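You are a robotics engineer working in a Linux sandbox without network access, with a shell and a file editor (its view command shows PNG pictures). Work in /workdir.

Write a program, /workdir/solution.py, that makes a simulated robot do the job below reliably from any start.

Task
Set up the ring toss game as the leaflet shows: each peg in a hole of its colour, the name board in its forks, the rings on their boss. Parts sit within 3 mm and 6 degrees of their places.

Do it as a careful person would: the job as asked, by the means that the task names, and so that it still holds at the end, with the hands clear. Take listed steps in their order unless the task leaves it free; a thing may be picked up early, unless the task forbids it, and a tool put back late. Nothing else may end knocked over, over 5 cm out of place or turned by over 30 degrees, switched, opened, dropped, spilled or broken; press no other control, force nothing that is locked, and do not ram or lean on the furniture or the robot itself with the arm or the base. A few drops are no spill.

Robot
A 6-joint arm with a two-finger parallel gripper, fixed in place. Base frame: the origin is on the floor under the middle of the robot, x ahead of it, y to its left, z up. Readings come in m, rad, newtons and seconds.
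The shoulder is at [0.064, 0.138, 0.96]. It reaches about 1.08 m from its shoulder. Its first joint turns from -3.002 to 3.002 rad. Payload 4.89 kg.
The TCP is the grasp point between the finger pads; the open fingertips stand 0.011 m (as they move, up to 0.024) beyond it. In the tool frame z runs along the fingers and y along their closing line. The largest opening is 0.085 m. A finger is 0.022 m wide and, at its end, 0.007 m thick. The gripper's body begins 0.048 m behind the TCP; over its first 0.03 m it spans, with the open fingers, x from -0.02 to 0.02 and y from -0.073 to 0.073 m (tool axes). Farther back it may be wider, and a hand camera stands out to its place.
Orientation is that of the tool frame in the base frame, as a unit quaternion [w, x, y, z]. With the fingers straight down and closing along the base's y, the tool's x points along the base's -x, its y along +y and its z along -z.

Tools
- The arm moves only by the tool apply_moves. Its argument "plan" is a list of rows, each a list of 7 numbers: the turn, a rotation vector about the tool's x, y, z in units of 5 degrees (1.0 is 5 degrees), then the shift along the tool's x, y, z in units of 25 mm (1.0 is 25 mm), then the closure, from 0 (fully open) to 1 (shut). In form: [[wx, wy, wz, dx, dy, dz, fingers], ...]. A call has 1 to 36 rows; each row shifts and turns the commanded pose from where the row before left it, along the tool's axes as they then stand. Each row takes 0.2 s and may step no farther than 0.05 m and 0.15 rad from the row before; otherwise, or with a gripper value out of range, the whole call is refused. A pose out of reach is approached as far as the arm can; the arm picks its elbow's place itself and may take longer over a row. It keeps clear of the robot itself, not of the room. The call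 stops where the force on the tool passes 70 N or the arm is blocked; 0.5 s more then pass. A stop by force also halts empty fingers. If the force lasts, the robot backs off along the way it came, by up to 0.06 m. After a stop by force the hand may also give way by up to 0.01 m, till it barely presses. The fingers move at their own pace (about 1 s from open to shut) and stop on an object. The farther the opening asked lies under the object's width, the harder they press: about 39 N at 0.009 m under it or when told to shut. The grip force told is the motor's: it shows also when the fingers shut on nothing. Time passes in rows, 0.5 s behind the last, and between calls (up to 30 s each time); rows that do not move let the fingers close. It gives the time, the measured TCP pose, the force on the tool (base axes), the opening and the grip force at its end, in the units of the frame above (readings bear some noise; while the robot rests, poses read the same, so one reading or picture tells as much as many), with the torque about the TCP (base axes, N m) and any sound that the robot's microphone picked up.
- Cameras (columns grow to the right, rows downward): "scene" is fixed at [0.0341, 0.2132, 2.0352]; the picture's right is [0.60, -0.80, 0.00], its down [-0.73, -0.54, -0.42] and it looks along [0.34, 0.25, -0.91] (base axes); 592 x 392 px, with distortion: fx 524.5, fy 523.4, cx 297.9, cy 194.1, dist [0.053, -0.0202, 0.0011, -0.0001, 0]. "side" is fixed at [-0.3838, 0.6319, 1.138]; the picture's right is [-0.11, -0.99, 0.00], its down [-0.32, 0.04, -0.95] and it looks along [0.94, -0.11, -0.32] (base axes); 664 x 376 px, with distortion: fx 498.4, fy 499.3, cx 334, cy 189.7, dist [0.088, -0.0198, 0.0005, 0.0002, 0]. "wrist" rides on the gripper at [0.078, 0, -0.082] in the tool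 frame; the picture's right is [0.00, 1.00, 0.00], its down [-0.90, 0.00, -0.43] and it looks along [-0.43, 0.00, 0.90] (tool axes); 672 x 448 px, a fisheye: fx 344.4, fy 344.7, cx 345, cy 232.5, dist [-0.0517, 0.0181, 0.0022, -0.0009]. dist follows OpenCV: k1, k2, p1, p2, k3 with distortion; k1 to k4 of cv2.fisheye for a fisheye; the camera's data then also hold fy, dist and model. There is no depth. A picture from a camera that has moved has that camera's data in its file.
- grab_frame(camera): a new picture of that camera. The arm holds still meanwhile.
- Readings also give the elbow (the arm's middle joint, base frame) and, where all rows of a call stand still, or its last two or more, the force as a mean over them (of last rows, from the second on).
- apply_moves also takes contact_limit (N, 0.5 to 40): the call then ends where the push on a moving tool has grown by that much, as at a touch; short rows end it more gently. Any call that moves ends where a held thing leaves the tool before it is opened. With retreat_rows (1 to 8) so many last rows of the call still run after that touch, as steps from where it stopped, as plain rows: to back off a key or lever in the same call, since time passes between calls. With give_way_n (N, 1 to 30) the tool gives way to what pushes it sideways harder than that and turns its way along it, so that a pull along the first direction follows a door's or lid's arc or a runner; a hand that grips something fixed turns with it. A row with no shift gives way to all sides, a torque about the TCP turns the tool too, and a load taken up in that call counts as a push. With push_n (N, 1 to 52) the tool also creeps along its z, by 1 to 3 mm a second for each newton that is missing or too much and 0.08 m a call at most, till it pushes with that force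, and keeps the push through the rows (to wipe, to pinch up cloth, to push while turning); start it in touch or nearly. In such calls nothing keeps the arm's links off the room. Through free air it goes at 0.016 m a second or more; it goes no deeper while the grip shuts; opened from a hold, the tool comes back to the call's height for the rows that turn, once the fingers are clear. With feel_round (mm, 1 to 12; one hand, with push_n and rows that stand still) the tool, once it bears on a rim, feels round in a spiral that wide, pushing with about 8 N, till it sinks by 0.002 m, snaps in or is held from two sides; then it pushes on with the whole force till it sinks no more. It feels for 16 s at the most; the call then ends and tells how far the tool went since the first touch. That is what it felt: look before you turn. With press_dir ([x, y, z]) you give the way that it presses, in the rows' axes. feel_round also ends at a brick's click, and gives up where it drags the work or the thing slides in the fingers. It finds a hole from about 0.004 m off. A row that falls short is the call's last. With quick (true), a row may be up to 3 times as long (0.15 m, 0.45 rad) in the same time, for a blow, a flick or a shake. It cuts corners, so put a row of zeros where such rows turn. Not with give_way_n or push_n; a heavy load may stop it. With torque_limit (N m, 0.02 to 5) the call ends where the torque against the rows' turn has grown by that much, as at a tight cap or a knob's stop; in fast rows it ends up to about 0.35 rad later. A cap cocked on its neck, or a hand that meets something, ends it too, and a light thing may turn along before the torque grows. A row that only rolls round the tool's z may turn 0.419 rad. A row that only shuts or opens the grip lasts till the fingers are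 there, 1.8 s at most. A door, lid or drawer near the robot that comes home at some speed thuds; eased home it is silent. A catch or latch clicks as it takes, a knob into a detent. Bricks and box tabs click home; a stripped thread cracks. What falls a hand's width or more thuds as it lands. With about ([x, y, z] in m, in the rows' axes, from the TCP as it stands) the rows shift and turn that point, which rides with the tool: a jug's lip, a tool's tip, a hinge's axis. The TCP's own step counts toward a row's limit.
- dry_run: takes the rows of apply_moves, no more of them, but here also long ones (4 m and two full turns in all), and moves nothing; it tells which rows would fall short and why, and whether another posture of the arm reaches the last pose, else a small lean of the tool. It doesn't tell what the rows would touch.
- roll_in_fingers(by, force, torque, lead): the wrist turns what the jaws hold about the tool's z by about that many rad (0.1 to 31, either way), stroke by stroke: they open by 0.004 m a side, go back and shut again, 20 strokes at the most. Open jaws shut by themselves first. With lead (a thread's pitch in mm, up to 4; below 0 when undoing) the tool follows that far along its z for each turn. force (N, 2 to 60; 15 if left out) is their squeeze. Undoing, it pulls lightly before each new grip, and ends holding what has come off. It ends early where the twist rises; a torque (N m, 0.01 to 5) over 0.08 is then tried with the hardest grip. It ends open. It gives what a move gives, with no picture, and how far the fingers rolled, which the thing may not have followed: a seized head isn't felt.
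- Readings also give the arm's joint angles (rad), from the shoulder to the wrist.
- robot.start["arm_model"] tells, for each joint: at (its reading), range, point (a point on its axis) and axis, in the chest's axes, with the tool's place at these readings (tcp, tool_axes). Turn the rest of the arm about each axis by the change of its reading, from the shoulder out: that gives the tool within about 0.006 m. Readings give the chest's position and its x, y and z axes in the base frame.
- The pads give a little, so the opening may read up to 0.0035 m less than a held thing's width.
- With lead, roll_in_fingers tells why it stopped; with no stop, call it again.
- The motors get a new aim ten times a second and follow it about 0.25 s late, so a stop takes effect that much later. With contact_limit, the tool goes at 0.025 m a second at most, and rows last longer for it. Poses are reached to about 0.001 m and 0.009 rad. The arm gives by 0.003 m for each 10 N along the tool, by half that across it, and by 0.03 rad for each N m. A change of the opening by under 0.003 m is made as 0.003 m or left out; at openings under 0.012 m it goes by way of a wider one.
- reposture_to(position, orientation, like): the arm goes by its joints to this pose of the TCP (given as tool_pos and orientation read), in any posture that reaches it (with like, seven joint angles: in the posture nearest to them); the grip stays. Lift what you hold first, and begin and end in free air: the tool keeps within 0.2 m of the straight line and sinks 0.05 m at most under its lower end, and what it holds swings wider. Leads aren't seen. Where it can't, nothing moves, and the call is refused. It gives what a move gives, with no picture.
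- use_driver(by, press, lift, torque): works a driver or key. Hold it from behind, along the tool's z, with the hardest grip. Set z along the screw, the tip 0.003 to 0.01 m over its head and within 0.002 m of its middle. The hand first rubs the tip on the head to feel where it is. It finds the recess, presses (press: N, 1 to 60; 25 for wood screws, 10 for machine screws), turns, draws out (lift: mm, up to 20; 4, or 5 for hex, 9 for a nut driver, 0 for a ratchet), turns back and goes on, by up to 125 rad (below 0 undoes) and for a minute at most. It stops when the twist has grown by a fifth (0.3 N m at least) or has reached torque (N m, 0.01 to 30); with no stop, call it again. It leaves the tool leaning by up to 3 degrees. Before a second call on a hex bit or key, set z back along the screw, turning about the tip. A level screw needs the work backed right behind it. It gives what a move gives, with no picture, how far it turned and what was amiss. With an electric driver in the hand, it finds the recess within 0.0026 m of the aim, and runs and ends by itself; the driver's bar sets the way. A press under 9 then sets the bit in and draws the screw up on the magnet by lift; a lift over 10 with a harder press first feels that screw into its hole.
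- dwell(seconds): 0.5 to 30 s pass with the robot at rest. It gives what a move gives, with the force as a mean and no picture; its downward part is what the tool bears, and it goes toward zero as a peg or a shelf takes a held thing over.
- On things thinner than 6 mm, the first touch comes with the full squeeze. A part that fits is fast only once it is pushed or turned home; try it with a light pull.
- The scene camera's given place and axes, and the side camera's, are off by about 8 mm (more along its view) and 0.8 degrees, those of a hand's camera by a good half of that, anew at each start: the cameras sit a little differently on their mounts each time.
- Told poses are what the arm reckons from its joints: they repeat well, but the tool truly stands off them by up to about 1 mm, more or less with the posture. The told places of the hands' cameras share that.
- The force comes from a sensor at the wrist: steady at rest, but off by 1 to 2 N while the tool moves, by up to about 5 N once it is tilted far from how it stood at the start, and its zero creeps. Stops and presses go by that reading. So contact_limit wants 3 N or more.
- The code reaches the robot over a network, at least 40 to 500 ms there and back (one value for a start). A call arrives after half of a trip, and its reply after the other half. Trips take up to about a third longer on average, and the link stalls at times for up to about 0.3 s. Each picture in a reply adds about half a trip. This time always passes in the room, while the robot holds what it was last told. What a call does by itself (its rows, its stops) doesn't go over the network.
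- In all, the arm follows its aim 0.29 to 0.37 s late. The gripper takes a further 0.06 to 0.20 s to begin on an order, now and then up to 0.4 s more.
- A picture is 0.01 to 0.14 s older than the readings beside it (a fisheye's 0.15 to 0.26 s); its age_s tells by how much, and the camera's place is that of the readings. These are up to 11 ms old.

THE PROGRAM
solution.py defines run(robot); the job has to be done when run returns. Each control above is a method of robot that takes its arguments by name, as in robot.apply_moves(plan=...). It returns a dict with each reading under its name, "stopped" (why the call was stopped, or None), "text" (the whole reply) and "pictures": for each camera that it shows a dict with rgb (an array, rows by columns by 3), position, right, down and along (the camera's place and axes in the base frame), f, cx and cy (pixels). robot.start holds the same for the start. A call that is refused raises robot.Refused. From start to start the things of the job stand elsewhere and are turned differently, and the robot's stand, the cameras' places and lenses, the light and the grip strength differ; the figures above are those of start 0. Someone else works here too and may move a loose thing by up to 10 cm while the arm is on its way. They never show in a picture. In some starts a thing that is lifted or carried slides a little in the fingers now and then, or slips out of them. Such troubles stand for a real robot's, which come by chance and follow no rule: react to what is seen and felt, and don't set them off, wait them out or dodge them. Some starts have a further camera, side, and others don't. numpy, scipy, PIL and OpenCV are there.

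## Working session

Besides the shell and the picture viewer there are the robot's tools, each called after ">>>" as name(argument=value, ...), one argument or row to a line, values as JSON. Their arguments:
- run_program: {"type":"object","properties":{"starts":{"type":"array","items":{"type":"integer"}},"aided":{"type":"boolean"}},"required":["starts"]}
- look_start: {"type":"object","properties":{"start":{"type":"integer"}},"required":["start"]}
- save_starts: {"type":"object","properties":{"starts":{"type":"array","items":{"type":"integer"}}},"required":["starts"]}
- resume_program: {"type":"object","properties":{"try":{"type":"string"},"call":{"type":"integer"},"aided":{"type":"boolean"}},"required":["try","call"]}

Start 0 reads:
time_s: 0.0
tool_pos: [0.5474, 0.1199, 1.046]
orientation: [0.0, 0.0, 1.0, 0.0]
wrist_force: [0.0, 0.0, 0.0]
wrist_torque: [0.0, 0.0, 0.0]
gripper_width: 0.0851
finger_force: 0.0
joint angles: [-0.03, 0.009, 0.0, 1.812, 1.82, 1.571, -0.028]
elbow: [0.0641, 0.007, 1.385]
chest position: [0.0, -0.0001, 0.9601]
chest axes: [[1.0, 0.0002, 0.0], [-0.0002, 1.0, 0.0], [0.0, 0.0, 1.0]]
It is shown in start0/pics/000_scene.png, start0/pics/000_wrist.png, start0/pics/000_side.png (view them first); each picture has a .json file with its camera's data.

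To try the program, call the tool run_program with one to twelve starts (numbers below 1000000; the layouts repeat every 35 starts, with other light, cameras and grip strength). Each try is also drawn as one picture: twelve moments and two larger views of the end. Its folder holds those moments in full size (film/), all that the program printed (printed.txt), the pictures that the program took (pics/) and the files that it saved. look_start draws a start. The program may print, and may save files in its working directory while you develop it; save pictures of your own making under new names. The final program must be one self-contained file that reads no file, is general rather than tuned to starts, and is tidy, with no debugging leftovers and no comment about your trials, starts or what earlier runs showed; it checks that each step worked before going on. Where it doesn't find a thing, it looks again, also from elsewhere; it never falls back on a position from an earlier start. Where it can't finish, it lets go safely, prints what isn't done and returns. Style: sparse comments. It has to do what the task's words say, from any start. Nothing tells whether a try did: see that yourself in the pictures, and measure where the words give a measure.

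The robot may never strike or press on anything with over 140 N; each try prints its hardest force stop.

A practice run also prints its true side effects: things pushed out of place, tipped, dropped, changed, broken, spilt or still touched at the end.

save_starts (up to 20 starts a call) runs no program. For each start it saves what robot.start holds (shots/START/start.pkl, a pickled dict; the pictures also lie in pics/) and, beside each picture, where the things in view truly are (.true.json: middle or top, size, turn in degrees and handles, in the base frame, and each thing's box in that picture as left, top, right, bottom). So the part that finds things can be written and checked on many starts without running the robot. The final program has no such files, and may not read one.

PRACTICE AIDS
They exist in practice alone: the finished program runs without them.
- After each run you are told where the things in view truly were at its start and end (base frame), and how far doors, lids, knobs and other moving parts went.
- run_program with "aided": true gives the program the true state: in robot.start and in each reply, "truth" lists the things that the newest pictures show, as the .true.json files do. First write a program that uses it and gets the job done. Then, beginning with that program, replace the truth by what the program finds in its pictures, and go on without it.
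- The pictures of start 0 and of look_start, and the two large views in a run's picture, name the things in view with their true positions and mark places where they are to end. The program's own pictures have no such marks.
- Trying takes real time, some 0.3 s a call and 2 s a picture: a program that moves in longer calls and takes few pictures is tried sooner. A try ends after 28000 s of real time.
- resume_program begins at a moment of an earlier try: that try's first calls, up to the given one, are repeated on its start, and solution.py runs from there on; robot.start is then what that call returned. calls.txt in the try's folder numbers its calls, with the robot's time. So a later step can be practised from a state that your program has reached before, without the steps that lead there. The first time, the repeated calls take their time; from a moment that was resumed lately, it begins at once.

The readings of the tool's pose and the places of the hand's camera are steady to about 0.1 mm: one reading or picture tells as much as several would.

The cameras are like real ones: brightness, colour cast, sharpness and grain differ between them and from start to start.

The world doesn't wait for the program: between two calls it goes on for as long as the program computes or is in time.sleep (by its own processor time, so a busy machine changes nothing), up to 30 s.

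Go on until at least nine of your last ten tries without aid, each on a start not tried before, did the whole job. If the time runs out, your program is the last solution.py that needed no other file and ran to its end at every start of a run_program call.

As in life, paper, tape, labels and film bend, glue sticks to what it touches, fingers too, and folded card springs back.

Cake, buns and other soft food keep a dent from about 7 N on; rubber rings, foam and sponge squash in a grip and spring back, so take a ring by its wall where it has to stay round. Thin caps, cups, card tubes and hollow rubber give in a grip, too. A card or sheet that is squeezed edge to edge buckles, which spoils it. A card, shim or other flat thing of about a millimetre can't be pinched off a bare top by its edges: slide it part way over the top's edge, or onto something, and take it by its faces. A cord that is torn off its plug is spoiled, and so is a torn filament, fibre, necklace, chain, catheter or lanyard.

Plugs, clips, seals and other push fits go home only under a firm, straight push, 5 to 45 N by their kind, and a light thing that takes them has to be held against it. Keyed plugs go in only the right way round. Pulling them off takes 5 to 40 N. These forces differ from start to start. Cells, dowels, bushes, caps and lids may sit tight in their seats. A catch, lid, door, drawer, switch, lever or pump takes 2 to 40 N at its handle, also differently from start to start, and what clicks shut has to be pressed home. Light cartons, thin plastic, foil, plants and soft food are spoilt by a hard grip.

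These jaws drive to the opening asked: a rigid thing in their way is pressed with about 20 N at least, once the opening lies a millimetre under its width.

```bash
cd /workdir; ls -laR . | head -50; cat start0/pics/*.json; nproc; python3 -c "import cv2, scipy, numpy; print(cv2.__version__, scipy.__version__, numpy.__version__)"; pip list 2>/dev/null
```

```text
.:
total 16
drwxr-xr-x  4 agent agent 4096 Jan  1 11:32 .
drwxr-xr-x 22 root  root  4096 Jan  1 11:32 ..
drwxr-xr-x  2 agent agent 4096 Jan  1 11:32 pics
drwxr-xr-x  3 agent agent 4096 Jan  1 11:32 start0

./pics:
total 8
drwxr-xr-x 2 agent agent 4096 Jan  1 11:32 .
drwxr-xr-x 4 agent agent 4096 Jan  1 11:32 ..

./start0:
total 12
drwxr-xr-x 3 agent agent 4096 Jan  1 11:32 .
drwxr-xr-x 4 agent agent 4096 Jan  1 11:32 ..
drwxr-xr-x 2 agent agent 4096 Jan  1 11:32 pics

./start0/pics:
total 1148
drwxr-xr-x 2 agent agent   4096 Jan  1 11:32 .
drwxr-xr-x 3 agent agent   4096 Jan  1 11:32 ..
-rw-r--r-- 1 agent agent    275 Jan  1  1970 000_scene.json
-rw-r--r-- 1 agent agent 319585 Jan  1  1970 000_scene.png
-rw-r--r-- 1 agent agent    276 Jan  1  1970 000_side.json
-rw-r--r-- 1 agent agent 405818 Jan  1  1970 000_side.png
-rw-r--r-- 1 agent agent    272 Jan  1  1970 000_wrist.json
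-rw-r--r-- 1 agent agent 420924 Jan  1  1970 000_wrist.png
{"position": [0.0341, 0.2132, 2.0352], "right": [0.5982, -0.8014, 0.0], "down": [-0.7269, -0.5426, -0.421], "along": [0.3374, 0.2518, -0.9071], "f": 524.5, "cx": 297.9, "cy": 194.1, "fy": 523.4, "dist": [0.053, -0.0202, 0.0011, -0.0001, 0], "model": "radial", "age_s": 0.077}{"position": [-0.3838, 0.6319, 1.138], "right": [-0.1114, -0.9938, 0.0], "down": [-0.3181, 0.0357, -0.9474], "along": [0.9415, -0.1055, -0.3201], "f": 498.4, "cx": 334.0, "cy": 189.7, "fy": 499.3, "dist": [0.088, -0.0198, 0.0005, 0.0002, 0], "model": "radial", "age_s": 0.092}{"position": [0.4689, 0.12, 1.1283], "right": [0.0019, 1.0, -0.0009], "down": [0.9022, -0.0014, 0.4314], "along": [0.4314, -0.0016, -0.9022], "f": 344.4, "cx": 345.0, "cy": 232.5, "fy": 344.7, "dist": [-0.0517, 0.0181, 0.0022, -0.0009], "model": "fisheye", "age_s": 0.242}2
4.12.0 1.16.1 2.3.5
```

View /workdir/start0/pics/000_scene.png

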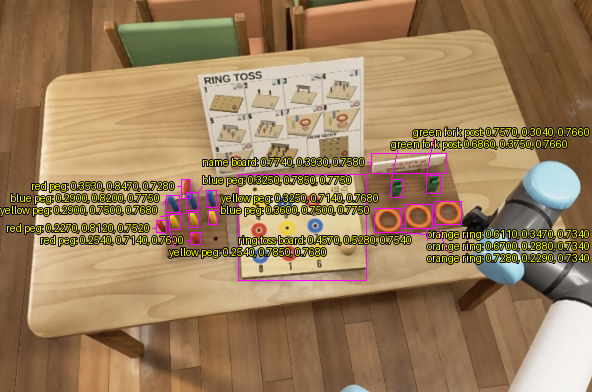

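View /workdir/start0/pics/000_wrist.png

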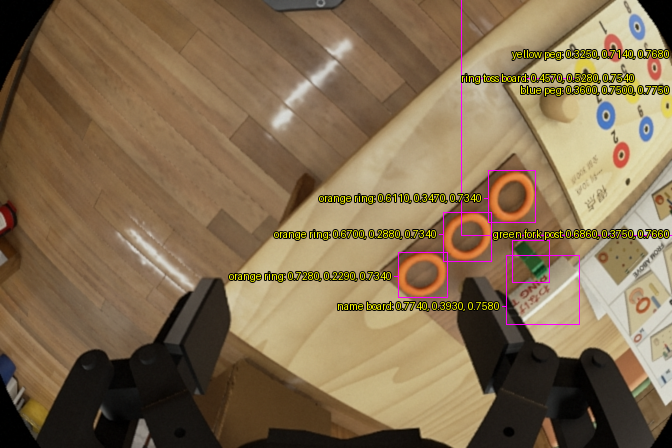

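View /workdir/start0/pics/000_side.png

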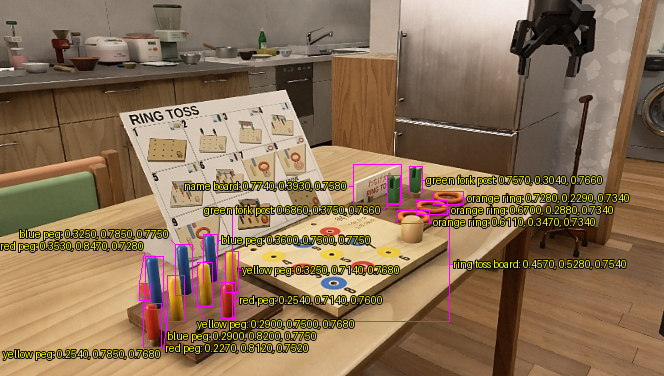

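>>> save_starts(
  starts=[0,1,2,3,4,5,6,7,8,9,10,11,12,13,14,15,16,17,18,19],
)

```text
shots/0: start.pkl, pics/000_scene.true.json, pics/000_wrist.true.json, pics/000_side.true.json
shots/1: start.pkl, pics/000_scene.true.json, pics/000_wrist.true.json, pics/000_side.true.json
shots/2: start.pkl, pics/000_scene.true.json, pics/000_wrist.true.json, pics/000_side.true.json
shots/3: start.pkl, pics/000_scene.true.json, pics/000_wrist.true.json, pics/000_side.true.json
shots/4: start.pkl, pics/000_scene.true.json, pics/000_wrist.true.json, pics/000_side.true.json
shots/5: start.pkl, pics/000_scene.true.json, pics/000_wrist.true.json, pics/000_side.true.json
shots/6: start.pkl, pics/000_scene.true.json, pics/000_wrist.true.json, pics/000_side.true.json
shots/7: start.pkl, pics/000_scene.true.json, pics/000_wrist.true.json, pics/000_side.true.json
shots/8: start.pkl, pics/000_scene.true.json, pics/000_wrist.true.json, pics/000_side.true.json
shots/9: start.pkl, pics/000_scene.true.json, pics/000_wrist.true.json, pics/000_side.true.json
shots/10: start.pkl, pics/000_scene.true.json, pics/000_wrist.true.json, pics/000_side.true.json
shots/11: start.pkl, pics/000_scene.true.json, pics/000_wrist.true.json, pics/000_side.true.json
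shots/12: start.pkl, pics/000_scene.true.json, pics/000_wrist.true.json, pics/000_side.true.json
shots/13: start.pkl, pics/000_scene.true.json, pics/000_wrist.true.json, pics/000_side.true.json
shots/14: start.pkl, pics/000_scene.true.json, pics/000_wrist.true.json, pics/000_side.true.json
shots/15: start.pkl, pics/000_scene.true.json, pics/000_wrist.true.json, pics/000_side.true.json
shots/16: start.pkl, pics/000_scene.true.json, pics/000_wrist.true.json, pics/000_side.true.json
shots/17: start.pkl, pics/000_scene.true.json, pics/000_wrist.true.json, pics/000_side.true.json
shots/18: start.pkl, pics/000_scene.true.json, pics/000_wrist.true.json, pics/000_side.true.json
shots/19: start.pkl, pics/000_scene.true.json, pics/000_wrist.true.json, pics/000_side.true.json
```

>>> save_starts(
  starts=[20,21,22,23,24,25,26,27,28,29,30,31,32,33,34],
)

```text
shots/20: start.pkl, pics/000_scene.true.json, pics/000_wrist.true.json, pics/000_side.true.json
shots/21: start.pkl, pics/000_scene.true.json, pics/000_wrist.true.json, pics/000_side.true.json
shots/22: start.pkl, pics/000_scene.true.json, pics/000_wrist.true.json, pics/000_side.true.json
shots/23: start.pkl, pics/000_scene.true.json, pics/000_wrist.true.json, pics/000_side.true.json
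shots/24: start.pkl, pics/000_scene.true.json, pics/000_wrist.true.json, pics/000_side.true.json
shots/25: start.pkl, pics/000_scene.true.json, pics/000_wrist.true.json, pics/000_side.true.json
shots/26: start.pkl, pics/000_scene.true.json, pics/000_wrist.true.json, pics/000_side.true.json
shots/27: start.pkl, pics/000_scene.true.json, pics/000_wrist.true.json, pics/000_side.true.json
shots/28: start.pkl, pics/000_scene.true.json, pics/000_wrist.true.json, pics/000_side.true.json
shots/29: start.pkl, pics/000_scene.true.json, pics/000_wrist.true.json, pics/000_side.true.json
shots/30: start.pkl, pics/000_scene.true.json, pics/000_wrist.true.json, pics/000_side.true.json
shots/31: start.pkl, pics/000_scene.true.json, pics/000_wrist.true.json, pics/000_side.true.json
shots/32: start.pkl, pics/000_scene.true.json, pics/000_wrist.true.json, pics/000_side.true.json
shots/33: start.pkl, pics/000_scene.true.json, pics/000_wrist.true.json, pics/000_side.true.json
shots/34: start.pkl, pics/000_scene.true.json, pics/000_wrist.true.json, pics/000_side.true.json
```

```bash
cd /workdir; ls shots/0 shots/0/pics; cat shots/0/pics/000_scene.true.json; echo; python3 -c "
import pickle
d=pickle.load(open('shots/0/start.pkl','rb'))
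for k,v in d.items():
    if k!='pictures': print(k,':',v)
for k,v in d['pictures'].items(): print(k,{a:(b if a!='rgb' else b.shape) for a,b in v.items()})
"
```

```text
shots/0:
pics
start.pkl

shots/0/pics:
000_scene.json
000_scene.png
000_scene.true.json
000_side.json
000_side.png
000_side.true.json
000_wrist.json
000_wrist.png
000_wrist.true.json
{"time_s": 0.0, "things": [{"name": "ring toss board", "centre": [0.457, 0.528, 0.754], "size": [0.32, 0.27, 0.068], "yaw": -48.0, "tilt": 0, "foot_top_z": [0.72, 0.788], "box": [238, 174, 366, 280]}, {"name": "yellow peg", "centre": [0.325, 0.714, 0.768], "size": [0.016, 0.016, 0.079], "yaw": -45.0, "tilt": 0, "foot_top_z": [0.728, 0.807], "box": [208, 210, 217, 224]}, {"name": "blue peg", "centre": [0.36, 0.75, 0.775], "size": [0.016, 0.016, 0.094], "yaw": -45.0, "tilt": 0, "foot_top_z": [0.728, 0.822], "box": [206, 190, 216, 207]}, {"name": "red peg", "centre": [0.353, 0.847, 0.728], "size": [0.016, 0.016, 0.064], "yaw": 122.0, "tilt": 90, "foot_top_z": [0.718, 0.738], "box": [181, 179, 190, 198]}, {"name": "red peg", "centre": [0.254, 0.714, 0.76], "size": [0.016, 0.016, 0.064], "yaw": -45.0, "tilt": 0, "foot_top_z": [0.728, 0.792], "box": [190, 232, 200, 244]}, {"name": "yellow peg", "centre": [0.29, 0.75, 0.768], "size": [0.016, 0.016, 0.079], "yaw": -45.0, "tilt": 0, "foot_top_z": [0.728, 0.807], "box": [189, 212, 198, 227]}, {"name": "blue peg", "centre": [0.325, 0.785, 0.775], "size": [0.016, 0.016, 0.094], "yaw": -45.0, "tilt": 0, "foot_top_z": [0.728, 0.822], "box": [186, 192, 198, 210]}, {"name": "blue peg", "centre": [0.29, 0.82, 0.775], "size": [0.016, 0.016, 0.094], "yaw": -45.0, "tilt": 0, "foot_top_z": [0.728, 0.822], "box": [166, 195, 179, 212]}, {"name": "red peg", "centre": [0.227, 0.812, 0.752], "size":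 [0.016, 0.016, 0.064], "yaw": -125.0, "tilt": 0, "foot_top_z": [0.72, 0.784], "box": [156, 220, 166, 232]}, {"name": "yellow peg", "centre": [0.254, 0.785, 0.768], "size": [0.016, 0.016, 0.079], "yaw": -45.0, "tilt": 0, "foot_top_z": [0.728, 0.807], "box": [169, 214, 180, 229]}, {"name": "green fork post", "centre": [0.686, 0.375, 0.766], "size": [0.02, 0.022, 0.075], "yaw": -45.0, "tilt": 0, "foot_top_z": [0.728, 0.803], "box": [391, 179, 403, 197]}, {"name": "green fork post", "centre": [0.757, 0.304, 0.766], "size": [0.02, 0.022, 0.075], "yaw": -45.0, "tilt": 0, "foot_top_z": [0.728, 0.803], "box": [426, 175, 440, 193]}, {"name": "name board", "centre": [0.774, 0.393, 0.758], "size": [0.2, 0.008, 0.06], "yaw": -45.0, "tilt": 0, "foot_top_z": [0.728, 0.788], "box": [371, 153, 446, 173]}, {"name": "orange ring", "centre": [0.611, 0.347, 0.734], "size": [0.071, 0.068, 0.012], "yaw": -45.0, "tilt": 0, "foot_top_z": [0.728, 0.74], "box": [374, 208, 401, 232]}, {"name": "orange ring", "centre": [0.67, 0.288, 0.734], "size": [0.071, 0.068, 0.012], "yaw": -45.0, "tilt": 0, "foot_top_z": [0.728, 0.74], "box": [405, 204, 432, 228]}, {"name": "orange ring", "centre": [0.728, 0.229, 0.734], "size": [0.071, 0.068, 0.012], "yaw": -45.0, "tilt": 0, "foot_top_z": [0.728, 0.74], "box": [435, 201, 461, 224]}]}
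stopped : None
text : time_s: 0.0
tool_pos: [0.5474, 0.1199, 1.046]
orientation: [0.0, 0.0, 1.0, 0.0]
wrist_force: [0.0, 0.0, 0.0]
wrist_torque: [0.0, 0.0, 0.0]
gripper_width: 0.0851
finger_force: 0.0
joint angles: [-0.03, 0.009, 0.0, 1.812, 1.82, 1.571, -0.028]
elbow: [0.0641, 0.007, 1.385]
chest position: [0.0, -0.0001, 0.9601]
chest axes: [[1.0, 0.0002, 0.0], [-0.0002, 1.0, 0.0], [0.0, 0.0, 1.0]]
time_s : 0.0
tool_pos : [0.5474, 0.1199, 1.046]
orientation : [0.0, 0.0, 1.0, 0.0]
wrist_force : [0.0, 0.0, 0.0]
wrist_torque : [0.0, 0.0, 0.0]
gripper_width : 0.0851
finger_force : 0.0
joint angles : [-0.03, 0.009, 0.0, 1.812, 1.82, 1.571, -0.028]
elbow : [0.0641, 0.007, 1.385]
chest position : [0.0, -0.0001, 0.9601]
chest axes : [[1.0, 0.0002, 0.0], [-0.0002, 1.0, 0.0], [0.0, 0.0, 1.0]]
arm_model : {'at': [-0.02915, 0.00925, 0.0, 1.81113, 1.82038, 1.57132, -0.0288], 'range': [[-2.96706, 2.96706], [-1.65806, 1.95477], [0.0, 0.0], [0.03491, 2.86234], [-1.15192, 4.76475], [-2.96706, 2.96706], [-3.05433, 3.05433]], 'point': [[0.06, 0.0, 0.0], [0.064, 0.1379, 0.0], [0.064, 0.1379, 0.0], [0.0641, 0.0069, 0.425], [0.4438, -0.0042, 0.3281], [0.4475, 0.1228, 0.3281], [0.5475, 0.1198, 0.2281]], 'axis': [[0.0, 0.0, 1.0], [0.0291, 0.9996, 0.0], [0.0, 0.0, 0.0], [0.0291, 0.9996, 0.0], [-0.0291, -0.9996, 0.0], [-0.9996, 0.0291, 0.0], [0.0, -0.0005, -1.0]], 'slides': [False, False, False, False, False, False, False], 'tcp': [0.5475, 0.1197, 0.0861], 'tool_axes': [[-1.0, 0.0004, 0.0], [0.0004, 1.0, -0.0005], [0.0, -0.0005, -1.0]]}
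scene {'position': array([0.0341, 0.2132, 2.0352]), 'right': array([ 0.5982, -0.8014,  0.    ]), 'down': array([-0.7269, -0.5426, -0.421 ]), 'along': array([ 0.3374,  0.2518, -0.9071]), 'f': 524.5, 'cx': 297.9, 'cy': 194.1, 'fy': 523.4, 'dist': array([ 0.053 , -0.0202,  0.0011, -0.0001,  0.    ]), 'model': 'radial', 'age_s': 0.077, 'rgb': (392, 592, 3)}
wrist {'position': array([0.4689, 0.12  , 1.1283]), 'right': array([ 1.9e-03,  1.0e+00, -9.0e-04]), 'down': array([ 0.9022, -0.0014,  0.4314]), 'along': array([ 0.4314, -0.0016, -0.9022]), 'f': 344.4, 'cx': 345.0, 'cy': 232.5, 'fy': 344.7, 'dist': array([-0.0517,  0.0181,  0.0022, -0.0009]), 'model': 'fisheye', 'age_s': 0.242, 'rgb': (448, 672, 3)}
side {'position': array([-0.3838,  0.6319,  1.138 ]), 'right': array([-0.1114, -0.9938,  0.    ]), 'down': array([-0.3181,  0.0357, -0.9474]), 'along': array([ 0.9415, -0.1055, -0.3201]), 'f': 498.4, 'cx': 334.0, 'cy': 189.7, 'fy': 499.3, 'dist': array([ 0.088 , -0.0198,  0.0005,  0.0002,  0.    ]), 'model': 'radial', 'age_s': 0.092, 'rgb': (376, 664, 3)}
```

```bash
cd /workdir; mkdir -p v; python3 -c "
import cv2, numpy as np
for s in [0]:
    for c in ['scene','side','wrist']:
        im=cv2.imread(f'shots/{s}/pics/000_{c}.png')
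        cv2.imwrite(f'v/{s}_{c}.png',cv2.resize(im,None,fx=2.5,fy=2.5,interpolation=cv2.INTER_CUBIC))
ims=[]
for s in range(35):
    im=cv2.imread(f'shots/{s}/pics/000_scene.png'); print(s, im.shape, end='; ')
    im=cv2.resize(im,(592,392)); cv2.putText(im,str(s),(5,25),0,0.9,(0,255,0),2); ims.append(im)
ims.append(ims[0]*0)
for k in range(4):
    g=np.vstack([np.hstack(ims[k*9+3*r:k*9+3*r+3]) for r in range(3)])
    cv2.imwrite(f'v/grid{k}.png',g)
"
```

```text
0 (392, 592, 3); 1 (392, 592, 3); 2 (392, 592, 3); 3 (392, 592, 3); 4 (392, 592, 3); 5 (392, 592, 3); 6 (392, 592, 3); 7 (392, 592, 3); 8 (392, 592, 3); 9 (392, 592, 3); 10 (392, 592, 3); 11 (392, 592, 3); 12 (392, 592, 3); 13 (392, 592, 3); 14 (392, 592, 3); 15 (392, 592, 3); 16 (392, 592, 3); 17 (392, 592, 3); 18 (392, 592, 3); 19 (392, 592, 3); 20 (392, 592, 3); 21 (392, 592, 3); 22 (392, 592, 3); 23 (392, 592, 3); 24 (392, 592, 3); 25 (392, 592, 3); 26 (392, 592, 3); 27 (392, 592, 3); 28 (392, 592, 3); 29 (392, 592, 3); 30 (392, 592, 3); 31 (392, 592, 3); 32 (392, 592, 3); 33 (392, 592, 3); 34 (392, 592, 3); 
```

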